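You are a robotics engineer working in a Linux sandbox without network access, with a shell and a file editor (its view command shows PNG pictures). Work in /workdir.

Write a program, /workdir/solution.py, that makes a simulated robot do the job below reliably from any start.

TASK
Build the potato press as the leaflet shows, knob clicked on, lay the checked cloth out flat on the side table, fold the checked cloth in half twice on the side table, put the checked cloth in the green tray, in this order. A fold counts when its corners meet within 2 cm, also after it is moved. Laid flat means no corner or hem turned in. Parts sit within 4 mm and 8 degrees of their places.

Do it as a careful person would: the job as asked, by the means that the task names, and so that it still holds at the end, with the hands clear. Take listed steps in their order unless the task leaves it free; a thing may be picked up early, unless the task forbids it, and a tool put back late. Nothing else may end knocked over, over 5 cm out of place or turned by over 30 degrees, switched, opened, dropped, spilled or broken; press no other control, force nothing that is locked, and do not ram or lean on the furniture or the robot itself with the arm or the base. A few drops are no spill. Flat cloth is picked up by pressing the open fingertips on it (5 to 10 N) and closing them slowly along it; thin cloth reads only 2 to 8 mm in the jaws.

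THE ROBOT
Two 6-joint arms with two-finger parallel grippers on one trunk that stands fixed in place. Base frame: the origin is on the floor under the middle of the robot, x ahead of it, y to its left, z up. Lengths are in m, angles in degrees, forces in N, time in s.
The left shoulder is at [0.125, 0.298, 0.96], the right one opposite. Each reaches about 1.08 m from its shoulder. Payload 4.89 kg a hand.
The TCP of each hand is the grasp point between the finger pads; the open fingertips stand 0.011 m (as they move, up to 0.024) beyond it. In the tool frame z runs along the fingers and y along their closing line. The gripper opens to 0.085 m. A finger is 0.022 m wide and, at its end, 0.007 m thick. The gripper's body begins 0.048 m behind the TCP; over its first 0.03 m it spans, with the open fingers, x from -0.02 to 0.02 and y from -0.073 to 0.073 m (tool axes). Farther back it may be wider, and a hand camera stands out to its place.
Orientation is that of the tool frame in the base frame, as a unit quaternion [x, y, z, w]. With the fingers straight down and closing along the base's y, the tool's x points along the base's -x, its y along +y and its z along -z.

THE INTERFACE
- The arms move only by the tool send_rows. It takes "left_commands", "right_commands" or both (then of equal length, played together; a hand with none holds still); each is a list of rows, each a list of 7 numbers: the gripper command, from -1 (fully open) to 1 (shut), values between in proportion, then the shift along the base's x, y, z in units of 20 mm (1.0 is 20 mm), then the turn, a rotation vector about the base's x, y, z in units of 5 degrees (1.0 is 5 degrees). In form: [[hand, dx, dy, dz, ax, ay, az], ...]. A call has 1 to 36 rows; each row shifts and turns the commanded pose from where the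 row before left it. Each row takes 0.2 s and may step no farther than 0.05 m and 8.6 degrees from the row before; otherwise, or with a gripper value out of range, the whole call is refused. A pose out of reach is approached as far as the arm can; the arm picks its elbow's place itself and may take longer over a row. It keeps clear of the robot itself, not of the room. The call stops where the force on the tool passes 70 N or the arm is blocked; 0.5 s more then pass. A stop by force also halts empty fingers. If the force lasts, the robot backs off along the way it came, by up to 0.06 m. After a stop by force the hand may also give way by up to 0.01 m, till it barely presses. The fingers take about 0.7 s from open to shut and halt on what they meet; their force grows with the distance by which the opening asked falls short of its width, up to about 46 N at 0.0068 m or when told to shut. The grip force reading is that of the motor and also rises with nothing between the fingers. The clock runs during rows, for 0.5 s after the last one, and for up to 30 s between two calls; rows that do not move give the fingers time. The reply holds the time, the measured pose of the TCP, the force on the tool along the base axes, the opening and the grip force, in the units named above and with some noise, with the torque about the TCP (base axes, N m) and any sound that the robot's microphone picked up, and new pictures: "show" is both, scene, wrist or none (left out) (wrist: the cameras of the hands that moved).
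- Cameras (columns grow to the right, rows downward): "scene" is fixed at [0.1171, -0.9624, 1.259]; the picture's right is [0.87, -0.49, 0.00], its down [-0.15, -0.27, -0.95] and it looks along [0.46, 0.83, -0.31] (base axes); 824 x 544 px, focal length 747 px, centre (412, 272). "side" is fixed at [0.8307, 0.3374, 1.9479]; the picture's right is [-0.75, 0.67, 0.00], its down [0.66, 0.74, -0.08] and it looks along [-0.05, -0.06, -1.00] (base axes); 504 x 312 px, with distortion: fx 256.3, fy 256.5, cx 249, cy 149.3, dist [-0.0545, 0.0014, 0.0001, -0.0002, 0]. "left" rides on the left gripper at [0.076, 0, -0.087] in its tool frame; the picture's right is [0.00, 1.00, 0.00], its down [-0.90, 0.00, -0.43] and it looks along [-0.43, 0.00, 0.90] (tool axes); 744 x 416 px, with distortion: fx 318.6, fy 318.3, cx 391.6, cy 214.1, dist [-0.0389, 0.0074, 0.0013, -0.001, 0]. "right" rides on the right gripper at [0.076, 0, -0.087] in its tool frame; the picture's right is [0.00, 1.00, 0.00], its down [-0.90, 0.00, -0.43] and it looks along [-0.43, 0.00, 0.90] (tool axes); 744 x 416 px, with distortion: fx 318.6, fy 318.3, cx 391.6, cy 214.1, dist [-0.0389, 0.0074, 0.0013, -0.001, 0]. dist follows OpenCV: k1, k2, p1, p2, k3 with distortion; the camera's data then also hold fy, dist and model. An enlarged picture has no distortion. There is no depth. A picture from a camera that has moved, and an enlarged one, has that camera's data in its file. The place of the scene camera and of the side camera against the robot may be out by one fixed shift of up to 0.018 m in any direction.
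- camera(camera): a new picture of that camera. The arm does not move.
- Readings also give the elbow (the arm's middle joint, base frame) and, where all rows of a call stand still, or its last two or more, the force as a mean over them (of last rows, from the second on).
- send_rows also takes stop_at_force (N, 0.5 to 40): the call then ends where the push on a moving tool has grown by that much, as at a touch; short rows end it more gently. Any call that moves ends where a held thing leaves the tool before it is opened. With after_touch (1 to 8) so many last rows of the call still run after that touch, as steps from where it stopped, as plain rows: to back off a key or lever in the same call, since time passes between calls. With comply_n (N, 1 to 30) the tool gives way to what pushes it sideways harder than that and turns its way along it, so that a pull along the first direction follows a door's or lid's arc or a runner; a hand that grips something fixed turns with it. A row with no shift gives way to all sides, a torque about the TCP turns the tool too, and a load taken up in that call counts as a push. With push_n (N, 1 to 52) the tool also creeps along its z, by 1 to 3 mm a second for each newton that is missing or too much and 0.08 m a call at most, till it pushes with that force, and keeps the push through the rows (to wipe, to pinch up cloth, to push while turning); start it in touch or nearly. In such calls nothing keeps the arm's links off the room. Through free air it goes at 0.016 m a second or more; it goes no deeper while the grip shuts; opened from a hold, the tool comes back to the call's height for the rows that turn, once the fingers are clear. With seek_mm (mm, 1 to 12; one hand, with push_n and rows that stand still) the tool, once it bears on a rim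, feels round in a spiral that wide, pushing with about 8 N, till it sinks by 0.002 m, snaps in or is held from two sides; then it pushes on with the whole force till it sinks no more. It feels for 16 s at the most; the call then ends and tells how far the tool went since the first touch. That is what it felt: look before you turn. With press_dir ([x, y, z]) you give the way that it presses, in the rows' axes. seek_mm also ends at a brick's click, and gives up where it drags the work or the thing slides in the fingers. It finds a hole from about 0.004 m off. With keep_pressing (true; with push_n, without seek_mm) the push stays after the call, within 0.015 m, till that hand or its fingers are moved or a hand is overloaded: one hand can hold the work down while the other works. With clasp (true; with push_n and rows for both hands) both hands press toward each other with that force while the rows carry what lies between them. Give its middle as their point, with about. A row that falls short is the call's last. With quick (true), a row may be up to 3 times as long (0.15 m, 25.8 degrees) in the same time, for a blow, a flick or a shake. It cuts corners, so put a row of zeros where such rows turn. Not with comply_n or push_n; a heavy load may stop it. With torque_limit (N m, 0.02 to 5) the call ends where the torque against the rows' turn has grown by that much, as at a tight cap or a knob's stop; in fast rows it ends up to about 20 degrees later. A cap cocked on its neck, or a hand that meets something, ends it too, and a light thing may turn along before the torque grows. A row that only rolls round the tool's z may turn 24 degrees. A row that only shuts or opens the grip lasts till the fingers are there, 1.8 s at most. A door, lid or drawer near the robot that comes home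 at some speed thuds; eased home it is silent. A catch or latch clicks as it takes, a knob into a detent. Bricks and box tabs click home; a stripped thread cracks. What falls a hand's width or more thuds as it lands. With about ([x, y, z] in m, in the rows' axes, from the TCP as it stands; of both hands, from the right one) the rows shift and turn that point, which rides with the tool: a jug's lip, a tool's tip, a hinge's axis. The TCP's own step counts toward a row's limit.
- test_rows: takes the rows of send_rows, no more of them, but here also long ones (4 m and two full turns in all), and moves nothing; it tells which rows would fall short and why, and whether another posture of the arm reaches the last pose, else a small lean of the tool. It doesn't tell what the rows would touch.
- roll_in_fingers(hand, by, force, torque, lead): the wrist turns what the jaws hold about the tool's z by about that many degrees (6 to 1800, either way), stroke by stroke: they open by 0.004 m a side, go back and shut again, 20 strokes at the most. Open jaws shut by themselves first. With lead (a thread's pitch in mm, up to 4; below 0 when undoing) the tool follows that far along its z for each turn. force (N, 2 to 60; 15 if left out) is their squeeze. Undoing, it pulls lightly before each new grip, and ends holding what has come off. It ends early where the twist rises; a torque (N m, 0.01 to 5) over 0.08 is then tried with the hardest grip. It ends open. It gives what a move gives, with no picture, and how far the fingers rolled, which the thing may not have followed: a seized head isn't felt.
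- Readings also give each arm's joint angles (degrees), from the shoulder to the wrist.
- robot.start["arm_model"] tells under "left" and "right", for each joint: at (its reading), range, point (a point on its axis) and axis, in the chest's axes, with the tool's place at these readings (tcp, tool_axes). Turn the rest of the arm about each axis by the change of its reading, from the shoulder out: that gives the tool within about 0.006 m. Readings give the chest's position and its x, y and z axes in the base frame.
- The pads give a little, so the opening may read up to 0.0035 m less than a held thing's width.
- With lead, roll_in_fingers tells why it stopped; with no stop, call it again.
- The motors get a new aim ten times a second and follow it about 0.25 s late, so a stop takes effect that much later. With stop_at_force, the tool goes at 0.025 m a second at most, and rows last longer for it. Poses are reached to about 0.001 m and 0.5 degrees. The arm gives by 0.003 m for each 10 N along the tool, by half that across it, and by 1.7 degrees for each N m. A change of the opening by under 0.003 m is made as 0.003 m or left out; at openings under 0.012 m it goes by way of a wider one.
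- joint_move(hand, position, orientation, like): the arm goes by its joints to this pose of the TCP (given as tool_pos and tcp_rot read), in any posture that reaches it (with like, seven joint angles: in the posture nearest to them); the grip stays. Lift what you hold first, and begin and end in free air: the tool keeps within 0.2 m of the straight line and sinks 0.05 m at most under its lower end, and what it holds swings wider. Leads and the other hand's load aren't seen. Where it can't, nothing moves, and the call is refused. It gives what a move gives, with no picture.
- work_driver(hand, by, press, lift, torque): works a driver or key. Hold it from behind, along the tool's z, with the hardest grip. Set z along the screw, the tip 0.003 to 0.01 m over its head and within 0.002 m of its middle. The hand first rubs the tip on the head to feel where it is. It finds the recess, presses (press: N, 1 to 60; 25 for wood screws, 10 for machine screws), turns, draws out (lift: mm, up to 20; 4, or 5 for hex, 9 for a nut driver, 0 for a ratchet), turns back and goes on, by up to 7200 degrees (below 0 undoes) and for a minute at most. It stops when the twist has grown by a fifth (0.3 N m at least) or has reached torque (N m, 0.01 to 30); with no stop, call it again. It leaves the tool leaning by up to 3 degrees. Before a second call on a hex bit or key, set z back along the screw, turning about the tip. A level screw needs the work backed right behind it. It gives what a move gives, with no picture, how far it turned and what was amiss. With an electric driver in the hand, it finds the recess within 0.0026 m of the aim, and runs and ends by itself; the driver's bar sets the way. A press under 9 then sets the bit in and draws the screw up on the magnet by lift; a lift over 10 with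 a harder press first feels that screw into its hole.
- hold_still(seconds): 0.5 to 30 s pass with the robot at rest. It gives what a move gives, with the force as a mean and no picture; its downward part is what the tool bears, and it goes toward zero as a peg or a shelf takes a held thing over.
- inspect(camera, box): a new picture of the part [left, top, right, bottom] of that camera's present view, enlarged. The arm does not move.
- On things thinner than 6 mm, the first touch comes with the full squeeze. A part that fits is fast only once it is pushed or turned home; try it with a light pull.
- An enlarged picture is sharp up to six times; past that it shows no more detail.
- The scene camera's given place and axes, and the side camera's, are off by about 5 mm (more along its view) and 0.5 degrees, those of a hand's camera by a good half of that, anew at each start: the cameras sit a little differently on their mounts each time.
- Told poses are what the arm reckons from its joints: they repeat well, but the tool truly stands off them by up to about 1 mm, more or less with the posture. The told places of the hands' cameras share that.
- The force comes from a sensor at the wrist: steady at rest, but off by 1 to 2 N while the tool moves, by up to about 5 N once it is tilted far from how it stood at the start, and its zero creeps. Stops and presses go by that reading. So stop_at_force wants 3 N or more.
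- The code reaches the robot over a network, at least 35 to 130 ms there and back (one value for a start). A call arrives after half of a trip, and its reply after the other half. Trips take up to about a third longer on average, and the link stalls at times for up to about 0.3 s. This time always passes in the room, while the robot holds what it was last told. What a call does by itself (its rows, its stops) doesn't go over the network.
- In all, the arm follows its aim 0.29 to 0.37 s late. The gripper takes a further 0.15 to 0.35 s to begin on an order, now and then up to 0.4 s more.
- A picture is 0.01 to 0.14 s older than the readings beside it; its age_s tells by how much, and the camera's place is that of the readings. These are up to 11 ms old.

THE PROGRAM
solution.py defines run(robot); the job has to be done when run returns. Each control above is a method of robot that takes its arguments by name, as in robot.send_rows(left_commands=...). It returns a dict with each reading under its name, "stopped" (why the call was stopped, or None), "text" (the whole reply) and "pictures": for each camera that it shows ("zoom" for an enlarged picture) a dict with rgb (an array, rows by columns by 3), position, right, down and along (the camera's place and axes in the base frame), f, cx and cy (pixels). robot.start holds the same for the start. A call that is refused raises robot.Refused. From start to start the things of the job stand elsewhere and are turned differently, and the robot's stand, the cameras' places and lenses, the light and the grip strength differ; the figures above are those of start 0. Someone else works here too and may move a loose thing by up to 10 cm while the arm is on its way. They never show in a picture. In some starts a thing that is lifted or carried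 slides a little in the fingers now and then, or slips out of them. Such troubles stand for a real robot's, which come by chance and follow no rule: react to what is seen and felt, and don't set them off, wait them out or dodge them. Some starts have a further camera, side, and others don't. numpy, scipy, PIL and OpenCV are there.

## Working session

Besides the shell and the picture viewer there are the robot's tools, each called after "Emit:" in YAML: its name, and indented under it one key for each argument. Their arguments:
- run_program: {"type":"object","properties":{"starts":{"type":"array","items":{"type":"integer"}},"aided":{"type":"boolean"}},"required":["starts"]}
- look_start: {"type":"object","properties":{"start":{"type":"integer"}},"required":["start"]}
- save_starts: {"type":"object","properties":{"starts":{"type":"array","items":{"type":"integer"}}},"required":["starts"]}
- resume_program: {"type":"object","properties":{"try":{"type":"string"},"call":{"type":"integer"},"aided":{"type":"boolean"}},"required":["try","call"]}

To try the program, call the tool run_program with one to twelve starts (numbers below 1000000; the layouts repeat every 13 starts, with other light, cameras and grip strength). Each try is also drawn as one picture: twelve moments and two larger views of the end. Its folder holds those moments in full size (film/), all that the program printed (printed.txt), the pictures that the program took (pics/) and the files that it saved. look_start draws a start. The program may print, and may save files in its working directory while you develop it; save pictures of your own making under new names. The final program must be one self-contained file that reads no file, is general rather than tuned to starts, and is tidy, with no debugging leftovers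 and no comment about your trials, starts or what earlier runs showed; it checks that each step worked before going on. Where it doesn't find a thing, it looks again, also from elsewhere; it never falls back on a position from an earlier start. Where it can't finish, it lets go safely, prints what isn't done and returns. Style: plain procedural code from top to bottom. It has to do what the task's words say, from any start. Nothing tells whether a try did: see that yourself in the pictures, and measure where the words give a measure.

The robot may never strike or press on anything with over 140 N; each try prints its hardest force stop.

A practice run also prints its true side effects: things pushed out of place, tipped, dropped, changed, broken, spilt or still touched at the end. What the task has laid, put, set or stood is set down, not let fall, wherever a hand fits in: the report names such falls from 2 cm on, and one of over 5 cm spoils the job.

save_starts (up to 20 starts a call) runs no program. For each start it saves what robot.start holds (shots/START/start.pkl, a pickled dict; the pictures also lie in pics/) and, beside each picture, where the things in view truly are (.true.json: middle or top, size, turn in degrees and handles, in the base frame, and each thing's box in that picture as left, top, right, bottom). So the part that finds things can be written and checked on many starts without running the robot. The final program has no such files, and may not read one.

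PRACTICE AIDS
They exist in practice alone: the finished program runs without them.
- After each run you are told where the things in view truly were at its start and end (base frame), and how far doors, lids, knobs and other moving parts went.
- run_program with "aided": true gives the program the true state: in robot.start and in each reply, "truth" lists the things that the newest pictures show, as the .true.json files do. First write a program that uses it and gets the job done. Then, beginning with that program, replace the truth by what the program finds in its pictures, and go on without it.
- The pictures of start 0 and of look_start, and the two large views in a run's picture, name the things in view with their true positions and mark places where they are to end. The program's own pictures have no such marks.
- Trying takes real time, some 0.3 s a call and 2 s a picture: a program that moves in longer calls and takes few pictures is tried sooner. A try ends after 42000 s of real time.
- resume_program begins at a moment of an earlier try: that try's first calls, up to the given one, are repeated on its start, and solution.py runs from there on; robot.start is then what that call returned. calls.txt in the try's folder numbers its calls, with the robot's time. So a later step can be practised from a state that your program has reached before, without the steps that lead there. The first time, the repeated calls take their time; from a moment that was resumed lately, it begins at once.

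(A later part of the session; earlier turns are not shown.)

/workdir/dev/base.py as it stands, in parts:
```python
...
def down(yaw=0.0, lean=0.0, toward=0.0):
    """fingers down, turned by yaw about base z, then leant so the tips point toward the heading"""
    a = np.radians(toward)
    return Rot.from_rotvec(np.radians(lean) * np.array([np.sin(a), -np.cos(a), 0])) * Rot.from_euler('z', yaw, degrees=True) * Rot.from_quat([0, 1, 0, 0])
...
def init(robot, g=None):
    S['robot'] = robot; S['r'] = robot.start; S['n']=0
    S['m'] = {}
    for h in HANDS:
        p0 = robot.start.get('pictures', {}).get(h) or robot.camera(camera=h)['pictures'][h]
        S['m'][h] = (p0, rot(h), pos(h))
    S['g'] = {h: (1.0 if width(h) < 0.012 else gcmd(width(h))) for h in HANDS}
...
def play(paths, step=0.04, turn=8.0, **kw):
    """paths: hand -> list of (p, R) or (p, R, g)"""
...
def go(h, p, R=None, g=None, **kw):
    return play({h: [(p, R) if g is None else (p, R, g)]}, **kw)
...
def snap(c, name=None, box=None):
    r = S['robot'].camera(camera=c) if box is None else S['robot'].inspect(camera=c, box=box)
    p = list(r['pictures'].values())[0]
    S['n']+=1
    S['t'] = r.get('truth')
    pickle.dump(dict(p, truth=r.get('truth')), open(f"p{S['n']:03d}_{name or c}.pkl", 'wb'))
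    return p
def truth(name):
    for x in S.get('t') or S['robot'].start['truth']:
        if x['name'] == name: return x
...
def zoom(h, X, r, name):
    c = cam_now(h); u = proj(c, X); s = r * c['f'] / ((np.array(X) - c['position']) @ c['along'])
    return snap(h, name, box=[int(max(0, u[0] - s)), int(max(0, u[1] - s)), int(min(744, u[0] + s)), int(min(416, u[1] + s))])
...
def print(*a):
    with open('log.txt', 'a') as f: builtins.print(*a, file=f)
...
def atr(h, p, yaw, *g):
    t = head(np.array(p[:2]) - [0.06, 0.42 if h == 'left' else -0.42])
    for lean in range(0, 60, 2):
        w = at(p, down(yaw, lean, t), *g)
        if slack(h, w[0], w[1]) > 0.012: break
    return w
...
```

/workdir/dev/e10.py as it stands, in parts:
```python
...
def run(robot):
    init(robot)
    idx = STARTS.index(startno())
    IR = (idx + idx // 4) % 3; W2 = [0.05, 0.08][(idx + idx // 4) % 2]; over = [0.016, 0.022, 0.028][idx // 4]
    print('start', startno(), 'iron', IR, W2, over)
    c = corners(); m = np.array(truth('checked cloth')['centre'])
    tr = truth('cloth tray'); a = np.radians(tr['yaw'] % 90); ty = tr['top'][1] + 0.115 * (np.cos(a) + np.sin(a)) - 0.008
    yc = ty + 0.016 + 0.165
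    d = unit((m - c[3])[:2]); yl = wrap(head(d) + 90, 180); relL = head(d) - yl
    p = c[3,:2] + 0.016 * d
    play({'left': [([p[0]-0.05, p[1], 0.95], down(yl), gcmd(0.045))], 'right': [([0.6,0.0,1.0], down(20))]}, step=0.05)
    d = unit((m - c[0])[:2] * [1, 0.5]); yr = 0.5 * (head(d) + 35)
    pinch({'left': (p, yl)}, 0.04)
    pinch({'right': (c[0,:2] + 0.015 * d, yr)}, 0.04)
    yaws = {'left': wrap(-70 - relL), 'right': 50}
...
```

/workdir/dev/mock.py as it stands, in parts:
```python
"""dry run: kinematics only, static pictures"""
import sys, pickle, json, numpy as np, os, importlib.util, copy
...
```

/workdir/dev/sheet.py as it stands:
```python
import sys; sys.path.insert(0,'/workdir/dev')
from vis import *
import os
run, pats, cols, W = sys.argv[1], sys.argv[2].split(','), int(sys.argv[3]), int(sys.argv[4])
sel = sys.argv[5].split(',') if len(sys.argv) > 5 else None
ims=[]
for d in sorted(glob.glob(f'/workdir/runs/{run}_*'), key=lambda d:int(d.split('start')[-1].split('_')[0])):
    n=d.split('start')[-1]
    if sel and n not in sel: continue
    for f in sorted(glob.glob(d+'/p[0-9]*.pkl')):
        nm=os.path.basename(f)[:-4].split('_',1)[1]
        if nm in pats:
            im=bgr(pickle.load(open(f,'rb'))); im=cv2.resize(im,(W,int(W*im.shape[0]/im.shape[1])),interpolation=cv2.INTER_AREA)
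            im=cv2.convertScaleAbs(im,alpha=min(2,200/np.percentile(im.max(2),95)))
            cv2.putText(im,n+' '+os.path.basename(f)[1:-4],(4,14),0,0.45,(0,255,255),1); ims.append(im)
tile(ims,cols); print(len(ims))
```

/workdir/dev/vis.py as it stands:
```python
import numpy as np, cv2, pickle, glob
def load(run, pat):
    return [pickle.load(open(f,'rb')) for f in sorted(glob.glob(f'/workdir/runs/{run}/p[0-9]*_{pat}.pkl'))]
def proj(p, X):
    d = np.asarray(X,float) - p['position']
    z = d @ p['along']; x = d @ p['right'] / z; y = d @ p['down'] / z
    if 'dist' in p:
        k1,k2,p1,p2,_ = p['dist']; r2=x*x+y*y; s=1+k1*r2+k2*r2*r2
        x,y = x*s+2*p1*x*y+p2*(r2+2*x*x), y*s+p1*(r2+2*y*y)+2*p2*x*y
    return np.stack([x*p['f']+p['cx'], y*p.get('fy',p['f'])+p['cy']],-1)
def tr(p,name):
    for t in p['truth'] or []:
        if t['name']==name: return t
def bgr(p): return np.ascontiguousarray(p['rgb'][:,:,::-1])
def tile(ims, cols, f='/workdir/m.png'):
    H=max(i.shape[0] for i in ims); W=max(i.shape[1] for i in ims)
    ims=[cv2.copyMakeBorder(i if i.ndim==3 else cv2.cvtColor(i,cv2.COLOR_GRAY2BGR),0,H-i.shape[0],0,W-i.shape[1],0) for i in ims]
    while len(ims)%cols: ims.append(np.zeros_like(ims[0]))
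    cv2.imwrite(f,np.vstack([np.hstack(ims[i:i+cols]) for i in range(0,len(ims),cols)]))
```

```bash
cd /workdir; cat > dev/sum.py <<'E'
import sys,glob,re,numpy as np
def mm(c): return str((np.array(c)*1000).round().astype(int).tolist()).replace(' ','')
for d in sorted(glob.glob(f'/workdir/runs/{sys.argv[1]}_*'), key=lambda d:int(d.split('start')[-1].split('_')[0])):
    out=[]
    for l in open(d+'/log.txt'):
        l=l.strip(); k=l.split()[0]
        if k=='start': out.append(l)
        elif k=='sides': out.append('S'+l[6:].replace('0.','.'))
        elif k in('F1PINCH','F2PINCH','CLAMP','HELD'): out.append(l.replace('0.00',''))
        elif k in('combed','iron','flat','f1p') and l.split()[1].startswith('{'):
            c=np.array(eval(l[len(k):])['own_corners']); o=np.argsort(c[:,0])[2:]; out.append(k[:3]+mm(c[o[np.argsort(c[o,1])],2]-.74))
        elif k=='GAPS1': out.append('G1'+mm(eval(l[6:])))
        elif k in('GAPS2','GAPS3'):
            c=np.array(eval(l[6:])); out.append(k[0]+k[-1]+' max %d '%(1000*np.linalg.norm(c[:,None]-c,axis=2).max())+mm(c[:,:2]))
        elif k=='ODD': out.append('ODD '+l[6:12]+l[55:120])
        elif k=='stopped' and 'asked' not in l: out.append(l)
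    print(' | '.join(out))
E
python dev/sum.py 011; python dev/sheet.py 011 f1,f2,clamp1s,end 8 240; grep -B3 -A3 -i "passed\|blocked" runs/011_start0/log.txt | cut -c1-200
```

```text
start 0 iron 0 0.05 0.016 | fla[1,2] | S[.29  .332 .333 .258] .95 | stopped stopped in row 4 (left hand): the force on the tool passed its limit at 136 N (the readings are from after the stop); the commanded pose is now the measured one | fla[19,3] | S[.332 .32  .314 .331] 1.0 | F1PINCH 23 23 | f1p[10,2] | G1[[-10,1,2],[-14,51,9]] | F2PINCH 23 32 | G2 max 103 [[16,-26],[17,-53],[-15,35],[-17,45]] | CLAMP 2 32 | HELD 2 32 | G3 max 125 [[-5,-50],[35,-56],[9,60],[-38,46]]
start 1 iron 1 0.08 0.016 | fla[17,8] | S[.313 .222 .333 .262] .81 | com[17,14] | iro[7,5] | fla[15,10] | S[.325 .33  .336 .326] 1.0 | F1PINCH 24 24 | f1p[15,10] | G1[[-7,-1,9],[-19,41,7]] | F2PINCH 79 92 | G2 max 67 [[11,0],[13,-40],[-14,18],[-11,23]] | CLAMP 92 73 | HELD 29 44 | G3 max 74 [[16,-2],[30,-30],[-23,16],[-23,16]]
start 3 iron 2 0.05 0.016 | fla[17,6] | S[.301 .269 .334 .234] .87 | com[11,13] | iro[1,0] | fla[9,5] | S[.334 .324 .322 .323] .98 | F1PINCH 25 25 | f1p[9,4] | G1[[2,3,6],[0,14,10]] | F2PINCH 47 51 | G2 max 17 [[1,1],[4,-8],[1,5],[-7,2]] | CLAMP 15 25 | HELD 04 25 | stopped stopped in row 17 (left hand): the held thing left the tool; the commanded pose is now the measured one | G3 max 94 [[-44,-26],[13,-13],[34,27],[-4,14]]
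start 8 iron 0 0.08 0.016 | fla[7,19] | S[.305 .325 .333 .326] .97 | fla[17,8] | S[.329 .32  .33  .33 ] .98 | F1PINCH 23 23 | f1p[15,4] | G1[[-11,5,-1],[-13,39,1]] | F2PINCH 99 3 | G2 max 105 [[21,-34],[23,-50],[-20,39],[-23,45]] | CLAMP 19 0.0 | HELD 19 0.0 | G3 max 239 [[-75,88],[-99,40],[94,-78],[80,-50]]
start 13 iron 2 0.08 0.022 | fla[4,2] | S[.301 .319 .332 .242] .92 | com[3,12] | iro[5,1] | fla[3,9] | S[.333 .336 .333 .332] 1.0 | F1PINCH 23 23 | f1p[3,8] | G1[[4,4,0],[0,9,9]] | F2PINCH 43 43 | G2 max 17 [[4,0],[4,-6],[1,4],[-8,3]] | CLAMP 5 43 | HELD 43 4 | G3 max 27 [[1,2],[8,1],[5,6],[-16,-7]]
start 14 iron 0 0.05 0.022 | fla[9,14] | S[.31  .225 .332 .272] .84 | fla[12,9] | S[.332 .331 .332 .33 ] 1.0 | F1PINCH 23 23 | f1p[12,9] | G1[[0,3,5],[1,7,7]] | F2PINCH 32 37 | G2 max 14 [[5,-5],[4,-2],[-1,6],[-8,1]] | CLAMP 28 39 | HELD 28 37 | G3 max 43 [[12,-3],[17,3],[-3,11],[-24,-10]]
start 16 iron 1 0.08 0.022 | fla[1,6] | S[.292 .326 .333 .238] .94 | com[15,16] | iro[8,5] | fla[15,13] | S[.332 .329 .329 .33 ] .98 | F1PINCH 24 24 | f1p[15,11] | G1[[3,3,4],[-2,4,11]] | F2PINCH 48 4 | G2 max 17 [[6,-3],[4,-2],[2,2],[-10,2]] | CLAMP 19 16 | HELD 24 16 | G3 max 210 [[-96,-42],[-74,-29],[99,38],[70,32]]
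start 21 iron 2 0.05 0.022 | fla[12,22] | S[.298 .322 .333 .313] .97 | com[11,1] | iro[5,0] | fla[10,1] | S[.329 .33  .32  .328] 1.0 | F1PINCH 27 23 | f1p[10,1] | G1[[5,10,0],[0,7,3]] | F2PINCH 34 53 | G2 max 11 [[4,-3],[5,-2],[-1,3],[-6,2]] | CLAMP 3 3 | HELD 27 3 | G3 max 20 [[2,-2],[5,-8],[3,5],[-11,4]]
start 26 iron 1 0.05 0.028 | fla[16,2] | S[.298 .318 .333 .248] .93 | com[11,12] | iro[5,4] | fla[10,10] | S[.333 .327 .325 .33 ] 1.0 | F1PINCH 24 24 | f1p[11,10] | G1[[4,4,0],[1,8,14]] | F2PINCH 41 35 | G2 max 23 [[7,-4],[5,-7],[1,6],[-14,5]] | CLAMP 49 41 | HELD 43 41 | G3 max 57 [[12,4],[19,-1],[5,10],[-37,-12]]
start 27 iron 2 0.08 0.028 | fla[19,15] | S[.303 .239 .331 .269] .87 | com[11,12] | iro[2,0] | fla[9,7] | S[.334 .329 .329 .337] 1.0 | F1PINCH 23 23 | f1p[9,7] | G1[[-1,3,4],[-1,10,9]] | F2PINCH 56 5 | G2 max 14 [[2,-1],[3,-5],[-1,5],[-3,1]] | CLAMP 53 43 | HELD 5 43 | G3 max 21 [[0,1],[8,-2],[4,4],[-13,-3]]
start 29 iron 0 0.05 0.028 | fla[14,22] | S[.28  .293 .334 .242] .9 | fla[14,4] | S[.331 .331 .331 .331] .99 | F1PINCH 22 22 | f1p[13,4] | G1[[4,1,7],[-1,9,6]] | F2PINCH 59 52 | G2 max 17 [[5,-3],[6,-4],[-2,7],[-10,1]] | CLAMP 41 41 | HELD 41 41 | G3 max 19 [[0,-3],[4,-6],[6,4],[-11,5]]
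start 34 iron 1 0.08 0.028 | fla[12,2] | S[.288 .319 .333 .259] .95 | com[17,11] | iro[15,3] | fla[14,7] | S[.329 .329 .334 .327] 1.0 | F1PINCH 24 24 | f1p[14,6] | G1[[13,-12,2],[0,3,8]] | F2PINCH 4 35 | G2 max 34 [[7,18],[7,-16],[3,-7],[-18,4]] | CLAMP 4 4 | HELD 35 35 | G3 max 37 [[15,12],[2,-16],[2,-10],[-20,14]]
48
pinch 17.9s right t 54.5 [0.6492 0.0516 0.7658] F [-1.4 -0.8  7.8] w 0.0029 gf 6.6 None
TRIAL left 0.035 -0.005 False 0.0264 32.0
TRIAL right 0.035 -0.005 True 0.0029 6.8
stopped stopped in row 4 (left hand): the force on the tool passed its limit at 136 N (the readings are from after the stop); the commanded pose is now the measured one
pinch 3.9s left t 63.7 [0.6916 0.3498 0.7747] F [-0.2  0.1  0.2] w 0.0 gf 35.1 None
TRIAL left 0.045 -0.002 False 0.0 35.3
pinch 9.1s left t 78.5 [0.7024 0.3479 0.765 ] F [-0.5 -0.2  6.8] w 0.0043 gf 4.9 None
```

View /workdir/m.png

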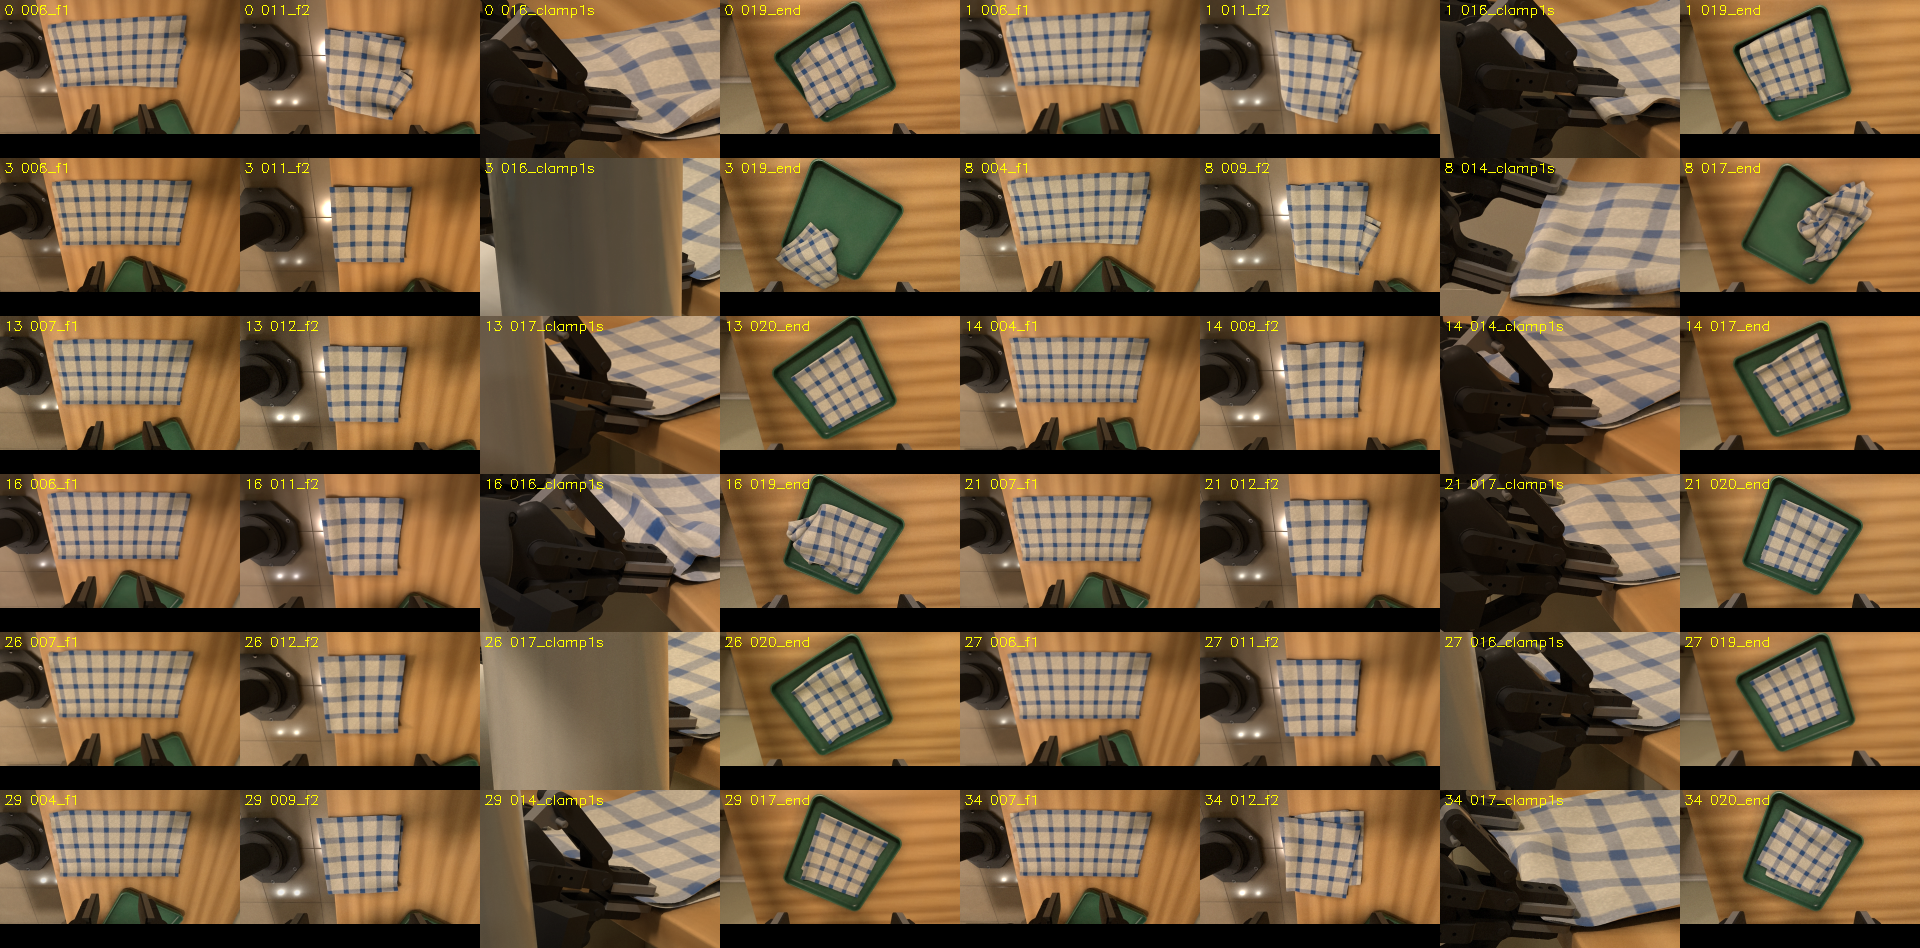

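```bash
cd /workdir; for s in 0 1 8 34 14 29; do echo start $s; python - <<E
import numpy as np
L=[l for l in open('runs/011_start$s/log.txt')]
last={}
for l in L:
    k=l.split()[0]
    if k in('flat','f1','f2laid','f2','carry','intray','end'): last[k]=eval(l[len(k)+1:])
for k,v in last.items():
    if v and ($s in (14,29) or k in ('flat','f1')): print('  ',k.ljust(7),str((np.array(v['own_corners'])*1000-[0,0,740]).round().astype(int).tolist()).replace(' ',''))
E
done; grep -h TEST runs/011_start{0,1,3,8}/log.txt | cut -c1-260; python dev/sheet.py 011 flat 4 480 0,1,8,34,3,14
```

```text
start 0
   flat    [[638,-16,6],[958,-14,19],[994,298,3],[663,315,1]]
   f1      [[623,175,1],[956,145,1],[942,196,10],[613,176,3]]
start 1
   flat    [[617,-16,2],[947,-21,15],[954,315,10],[628,309,9]]
   f1      [[622,171,1],[960,154,1],[941,195,8],[615,170,10]]
start 8
   flat    [[629,-27,1],[948,-16,17],[952,314,8],[622,302,1]]
   f1      [[626,182,2],[960,167,1],[947,206,2],[615,187,1]]
start 34
   flat    [[639,-7,3],[968,-9,14],[973,325,7],[646,322,1]]
   f1      [[614,186,1],[950,191,1],[950,194,9],[627,174,3]]
start 14
   flat    [[617,-29,2],[948,-23,12],[946,309,9],[616,303,2]]
   f1      [[618,172,1],[951,173,1],[952,180,8],[618,175,6]]
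   f2laid  [[755,184,1],[753,187,2],[749,195,10],[741,190,1]]
   f2      [[755,184,2],[754,187,3],[749,195,10],[742,190,1]]
   carry   [[710,181,40],[712,179,43],[738,182,52],[708,181,49]]
   intray  [[912,-77,5],[917,-71,5],[896,-63,9],[877,-84,5]]
   end     [[912,-77,5],[917,-71,5],[897,-63,9],[876,-84,5]]
start 29
   flat    [[615,2,1],[946,9,14],[946,340,4],[615,333,7]]
   f1      [[617,199,3],[954,197,1],[953,206,7],[621,200,10]]
   f2laid  [[746,213,1],[747,211,2],[740,222,13],[732,216,1]]
   f2      [[747,212,1],[748,211,2],[740,222,13],[732,216,1]]
   carry   [[695,211,55],[700,206,56],[723,221,60],[694,210,65]]
   intray  [[949,-111,5],[953,-114,5],[955,-104,16],[937,-103,5]]
   end     [[948,-110,5],[952,-113,5],[954,-103,15],[936,-102,5]]
TEST 32.0 every row is in reach
TEST -58.0 left hand would fall short: row 2, 3, 4, 5 (row 2: joint 3 at its end (1 is at the shoulder); short by 0.022 m and 5.0 degrees; no clear posture reaches the last pose from here; it does with the tool turned by [-25.0, -16.0, -2.0] degrees about the 
TEST 25.0 every row is in reach
TEST -65.0 left hand would fall short: row 3, 4 (row 3: joint 3 at its end (1 is at the shoulder); short by 0.009 m and 0.0 degrees; no clear posture reaches the last pose from here; it does with the tool turned by [-27.0, -13.0, -1.0] degrees about the base a
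TEST -27.0 every row is in reach
TEST 63.0 left hand would fall short: row 6 (row 6: the arm would meet the other arm; short by 0.011 m and 0.0 degrees; no clear posture reaches the last pose from here; it does with the tool turned by [10.0, -28.0, -2.0] degrees about the base axes)
TEST -26.0 every row is in reach
TEST 64.0 every row is in reach
12
```

View /workdir/m.png

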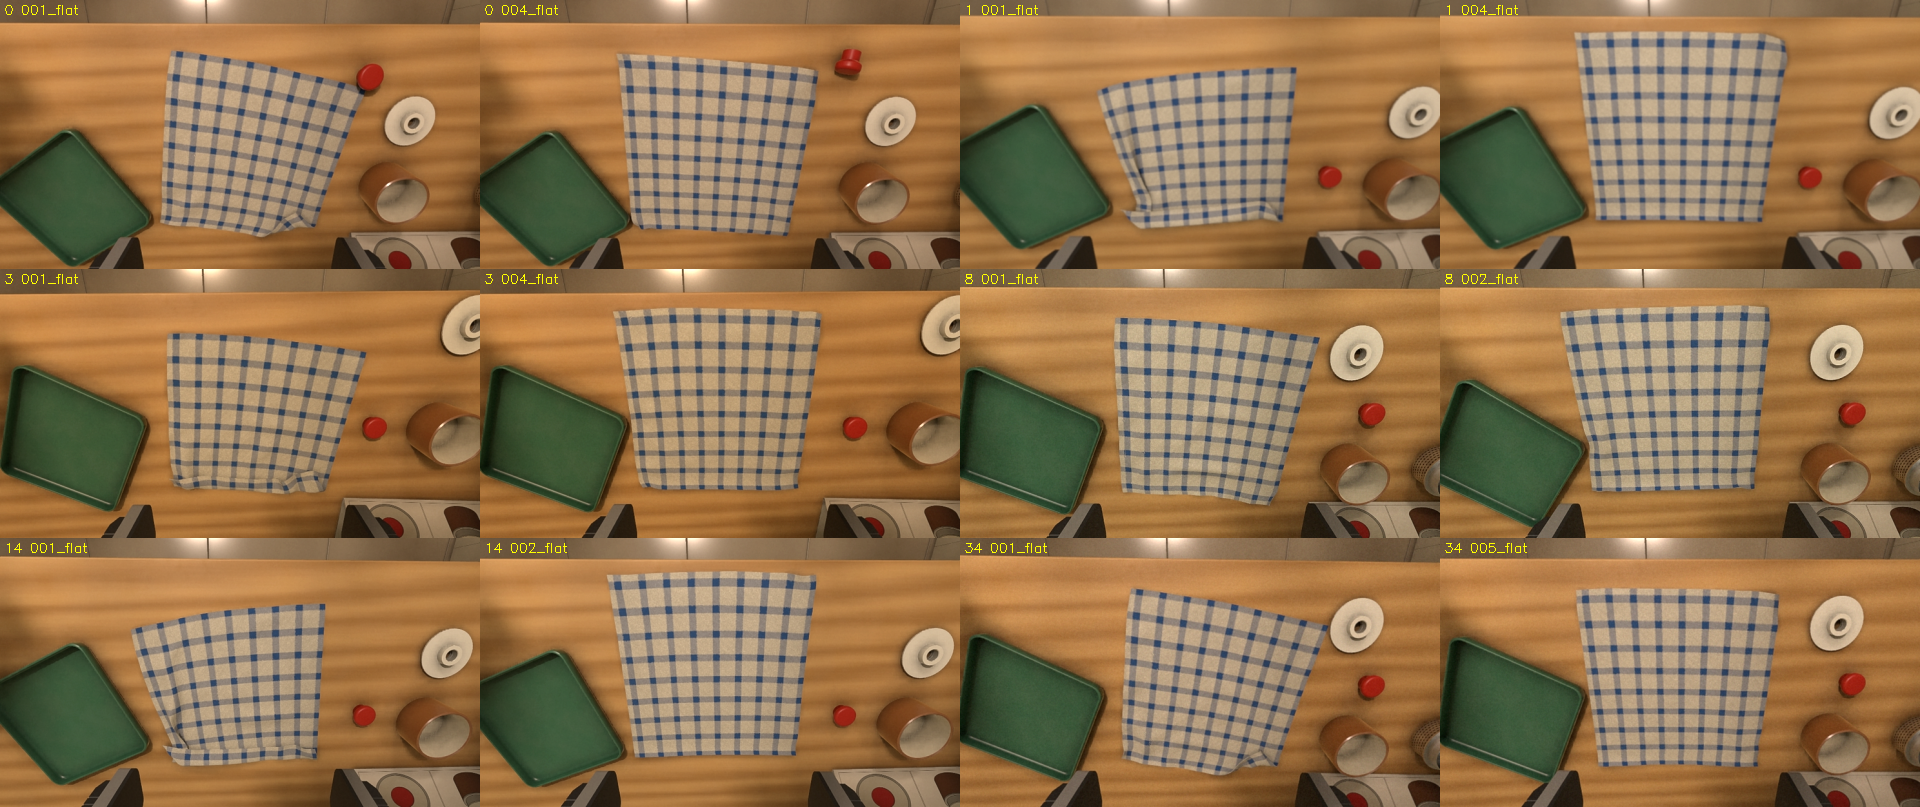

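```bash
cd /workdir
cat > dev/t1.py <<'E'
import sys; sys.path.insert(0,'/workdir/dev')
from vis import *
def rect(p, x0,x1,y0,y1, z, res=0.001):
    X,Y=np.meshgrid(np.arange(x0,x1,res),np.arange(y0,y1,res),indexing='ij')
    u=proj(p,np.stack([X,Y,np.full_like(X,z)],-1)).astype(np.float32)
    return cv2.remap(p['rgb'],u[...,0],u[...,1],cv2.INTER_LINEAR)
import os
ims=[]
for s in (0,8,13,16,27,34):
    p=load(f'011_start{s}','flat')[-1]
    im=rect(p,0.56,1.04,-0.1,0.5,0.741)[::-1,::-1].astype(np.float32)+1
    b=cv2.GaussianBlur(im,(0,0),1)
    f=np.log(b[...,2]/b[...,0]); g=np.log(b[...,1]/b[...,0])
    print(s, 'wood',b[60:70,560:570].mean((0,1)).round(),np.median(f[30:470,540:]).round(2),np.median(g[380:430,540:]).round(2),'cloth',np.percentile(f[150:350,220:450],[2,10,50,80,95,99.5]).round(2),np.percentile(g[150:350,220:450],[2,10,50,80,95,99.5]).round(2),'floor',np.median(f[455:]).round(2),np.median(g[455:]).round(2))
    ims.append(np.ascontiguousarray(im[...,::-1].clip(0,255).astype(np.uint8))); ims.append(cv2.applyColorMap(np.clip((f+1.5)*150,0,255).astype(np.uint8),cv2.COLORMAP_TURBO))
tile([cv2.resize(i,None,fx=.8,fy=.8,interpolation=cv2.INTER_AREA) for i in ims],4)
E
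python dev/t1.py
```

```text
0 wood [34. 53. 33.] -0.94 -0.37 cloth [-0.4  -0.4  -0.31 -0.21  0.32  0.69] [-0.17 -0.16 -0.14 -0.11  0.12  0.35] floor -0.5 -0.22
8 wood [127.  92.  50.] -0.87 -0.32 cloth [-0.35 -0.34 -0.25 -0.16  0.45  0.77] [-0.12 -0.12 -0.09 -0.06  0.22  0.42] floor -0.41 -0.16
13 wood [23. 39. 24.] -0.94 -0.34 cloth [-0.38 -0.37 -0.27 -0.18  0.41  0.81] [-0.14 -0.13 -0.11 -0.08  0.19  0.44] floor -0.44 -0.17
16 wood [155. 108.  62.] -0.84 -0.36 cloth [-0.36 -0.35 -0.26 -0.17  0.37  0.72] [-0.16 -0.16 -0.13 -0.11  0.13  0.35] floor -0.43 -0.21
27 wood [137.  95.  52.] -0.9 -0.35 cloth [-0.37 -0.36 -0.27 -0.18  0.33  0.71] [-0.15 -0.14 -0.12 -0.1   0.12  0.36] floor -0.43 -0.19
34 wood [126.  88.  48.] -0.87 -0.35 cloth [-0.37 -0.36 -0.28 -0.18  0.33  0.75] [-0.15 -0.15 -0.13 -0.1   0.13  0.38] floor -0.45 -0.2
```

View /workdir/m.png

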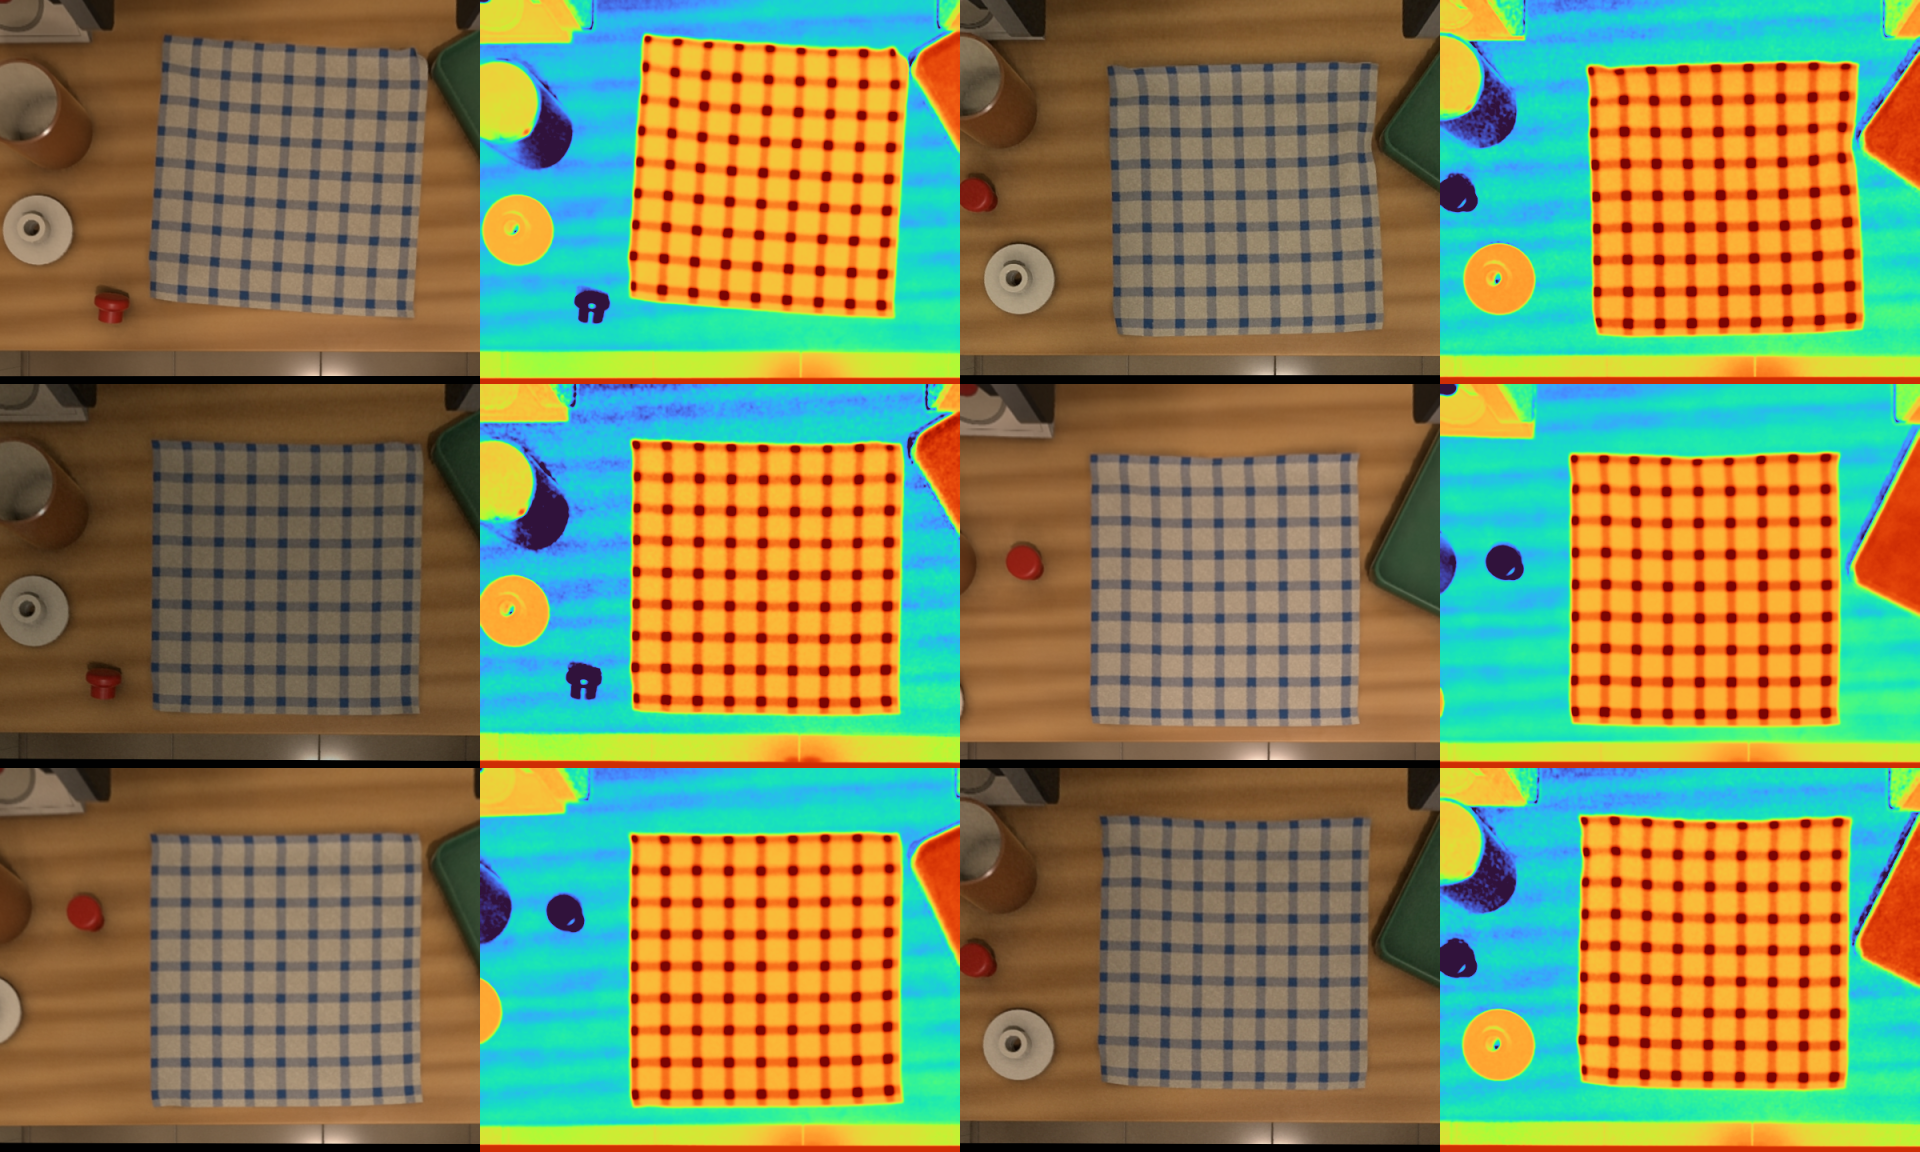

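```bash
cd /workdir; cat >> dev/vis.py <<'E'
def rect(p, x0,x1,y0,y1, z, res=0.001):
    X,Y=np.meshgrid(np.arange(x1,x0,-res),np.arange(y1,y0,-res),indexing='ij')
    u=proj(p,np.stack([X,Y,np.full_like(X,z)],-1)).astype(np.float32)
    return cv2.remap(p['rgb'],u[...,0],u[...,1],cv2.INTER_LINEAR)
def bright(im): return cv2.convertScaleAbs(np.ascontiguousarray(im[...,::-1]),alpha=min(2.5,210/np.percentile(im.max(2),97)))
import json,os
def start(n):
    s=pickle.load(open(f'/workdir/shots/{n}/start.pkl','rb')); T={}
    for c in ('scene','side','left','right'):
        f=f'/workdir/shots/{n}/pics/000_{c}.true.json'
        if os.path.exists(f):
            for t in json.load(open(f))['things']: T[t['name']]=t
    return s,T
E
cat > dev/t2.py <<'E'
import sys; sys.path.insert(0,'/workdir/dev')
from vis import *
ims=[]
for n in range(13):
    s,T=start(n); c=np.array(T['checked cloth']['own_corners']); m=np.array(T['checked cloth']['centre'])
    print(n,(c*1000-[0,0,740]).round().astype(int).tolist(),T['checked cloth']['top_z'],'tray',T['cloth tray']['top'][:2],T['cloth tray']['yaw'], 'side' in s['pictures'])
    p=s['pictures']['right']
    im=bright(rect(p,m[0]-.19,m[0]+.19,m[1]-.19,m[1]+.19,0.745))
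    for i,q in enumerate(c):
        o=np.array(p['position']); q=o+(q-o)*(0.745-o[2])/(q[2]-o[2])
        u=(int((m[1]+.19-q[1])*1000),int((m[0]+.19-q[0])*1000)); cv2.circle(im,u,3,(0,0,255),1); cv2.putText(im,str(i),(u[0]+4,u[1]),0,.5,(0,0,255),1)
    cv2.putText(im,str(n),(4,16),0,.6,(0,255,255),2); ims.append(im)
tile(ims,5)
E
python dev/t2.py; ls runs/004_start0/*.pkl | xargs -n1 basename | tr '\n' ' '
```

```text
0 [[773, 204, 9], [833, 106, 1], [955, 112, 1], [897, 312, 1]] 0.803 tray [0.909, -0.182] -58.0 True
1 [[807, 223, 10], [872, 165, 1], [994, 139, 1], [984, 364, 7]] 0.808 tray [0.868, -0.178] -65.0 True
2 [[837, 208, 21], [894, 136, 1], [1010, 121, 1], [974, 350, 1]] 0.809 tray [0.865, -0.165] -71.0 True
3 [[796, 220, 9], [854, 148, 1], [960, 128, 1], [965, 355, 22]] 0.812 tray [0.848, -0.153] -117.0 True
4 [[744, 226, 1], [780, 135, 1], [916, 113, 1], [900, 333, 1]] 0.807 tray [0.889, -0.061] -97.0 True
5 [[764, 157, 10], [812, 87, 1], [938, 70, 1], [903, 309, 1]] 0.807 tray [0.894, -0.114] -99.0 True
6 [[733, 242, 6], [798, 165, 1], [935, 163, 1], [826, 347, 1]] 0.805 tray [0.792, -0.116] -65.0 True
7 [[778, 184, 1], [834, 91, 1], [926, 85, 1], [846, 266, 24]] 0.811 tray [0.826, -0.07] -104.0 True
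8 [[777, 213, 12], [827, 123, 1], [923, 70, 1], [964, 298, 1]] 0.817 tray [0.858, -0.165] -116.0 True
9 [[738, 175, 8], [795, 91, 1], [908, 54, 1], [908, 291, 1]] 0.811 tray [0.839, -0.081] -94.0 True
10 [[812, 186, 1], [896, 115, 1], [1013, 124, 1], [911, 348, 1]] 0.809 tray [0.891, -0.086] -99.0 True
11 [[776, 176, 1], [844, 78, 1], [947, 69, 1], [884, 293, 1]] 0.812 tray [0.838, -0.102] -120.0 True
12 [[751, 177, 8], [785, 82, 1], [913, 59, 4], [792, 207, 40]] 0.824 tray [0.925, -0.111] -69.0 True
p001_over.pkl p002_cal.pkl p003_cal.pkl p004_cloth.pkl p005_cloth.pkl p006_low.pkl p007_low.pkl p008_low.pkl p009_low.pkl p010_low.pkl p011_low.pkl 
```

View /workdir/m.png

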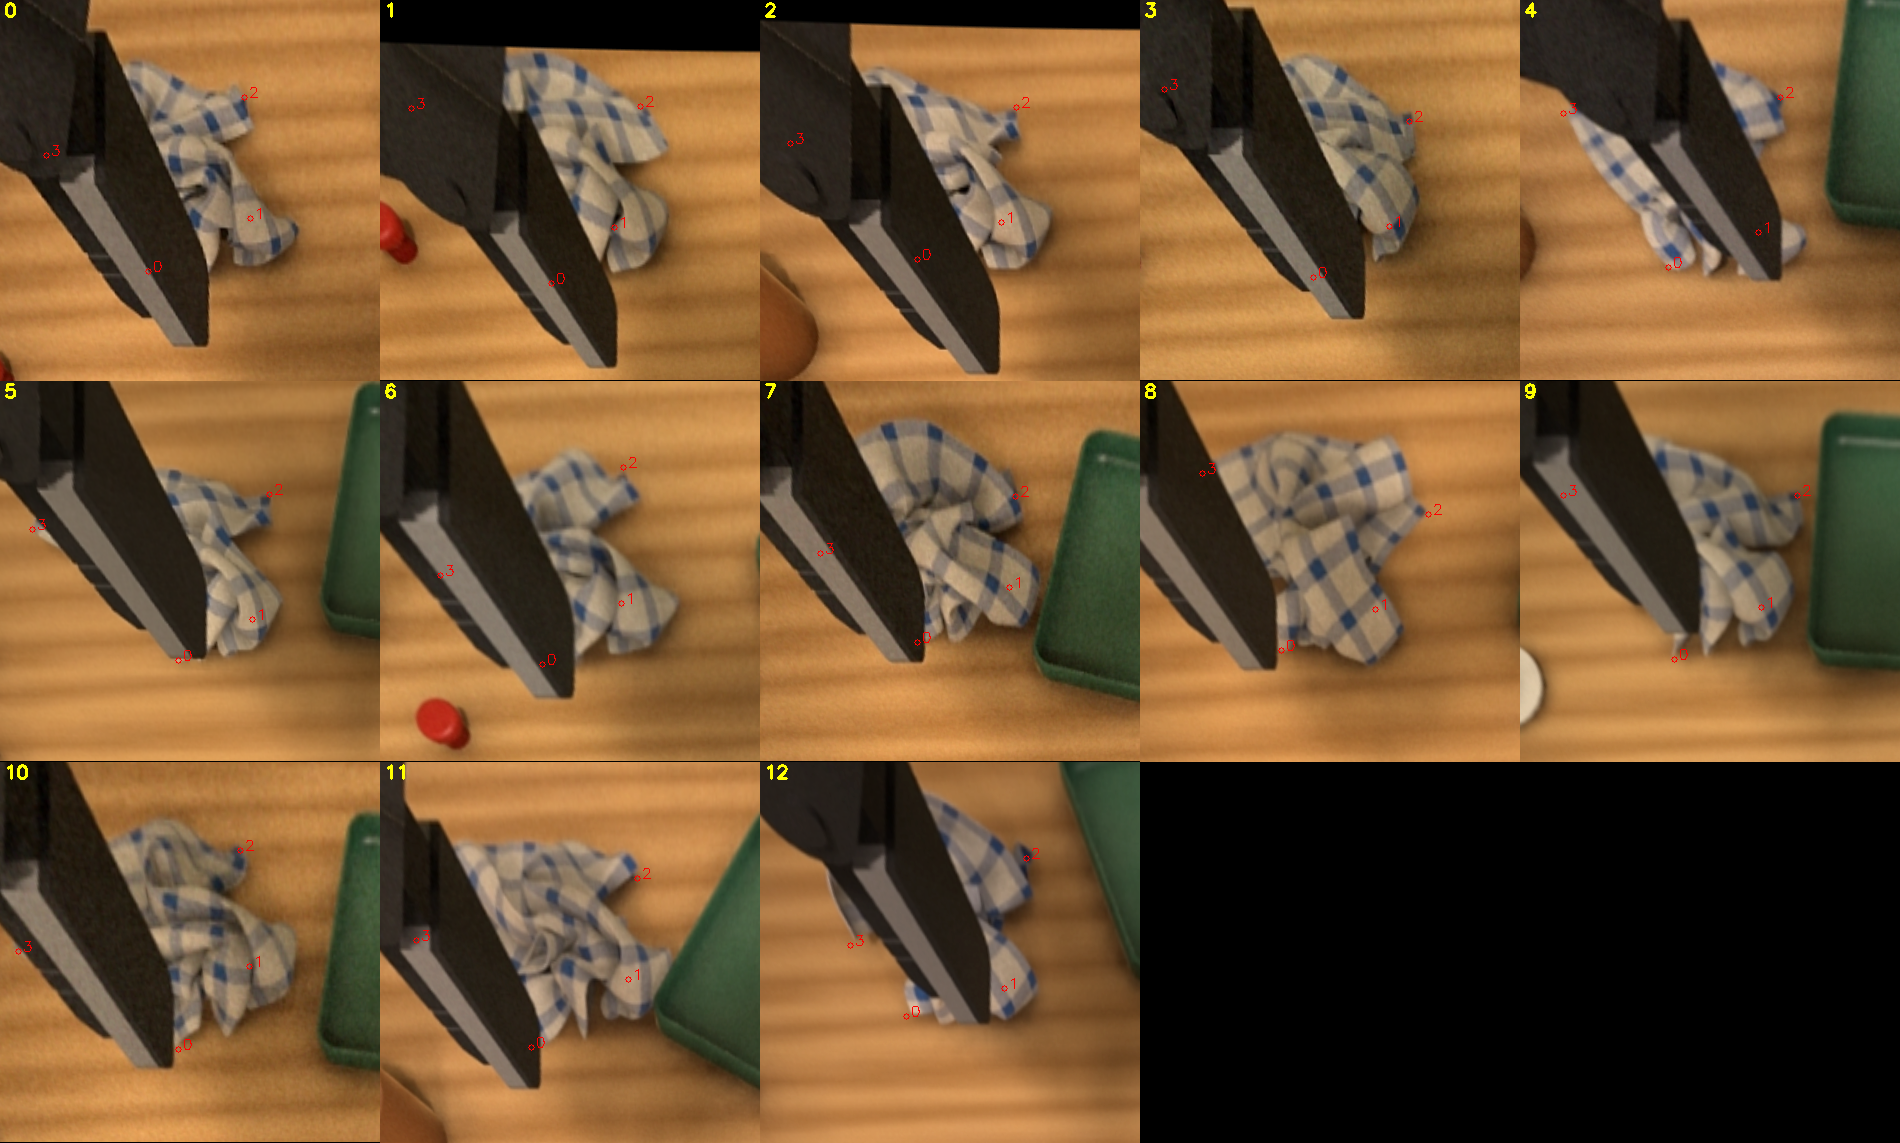

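```bash
cd /workdir; cat > dev/e11.py <<'E'
def run(robot):
    init(robot); h = 'left'
    play({'left': [([0.73, 0.52, 1.16], down(0))], 'right': [([0.5, -0.3, 1.05], down(0))]}, step=0.05); snap(h, 'over')
    go(h, [0.74, 0.05, 1.16], down(0), step=0.05); snap(h, 'over2')
    m = np.array(truth('checked cloth')['centre'])
    play({h: [atr(h, [m[0] - 0.03, m[1], 1.05], 0)]}, step=0.05); zoom(h, m, 0.17, 'cr1')
    play({h: [atr(h, [m[0] - 0.02, m[1] + 0.04, 1.05], -90)]}, step=0.05); zoom(h, m, 0.17, 'cr2')
E
cat dev/base.py dev/e11.py > solution.py; python dev/mock.py 2
```

```text
calls 4 clock 8.600000000000001
```

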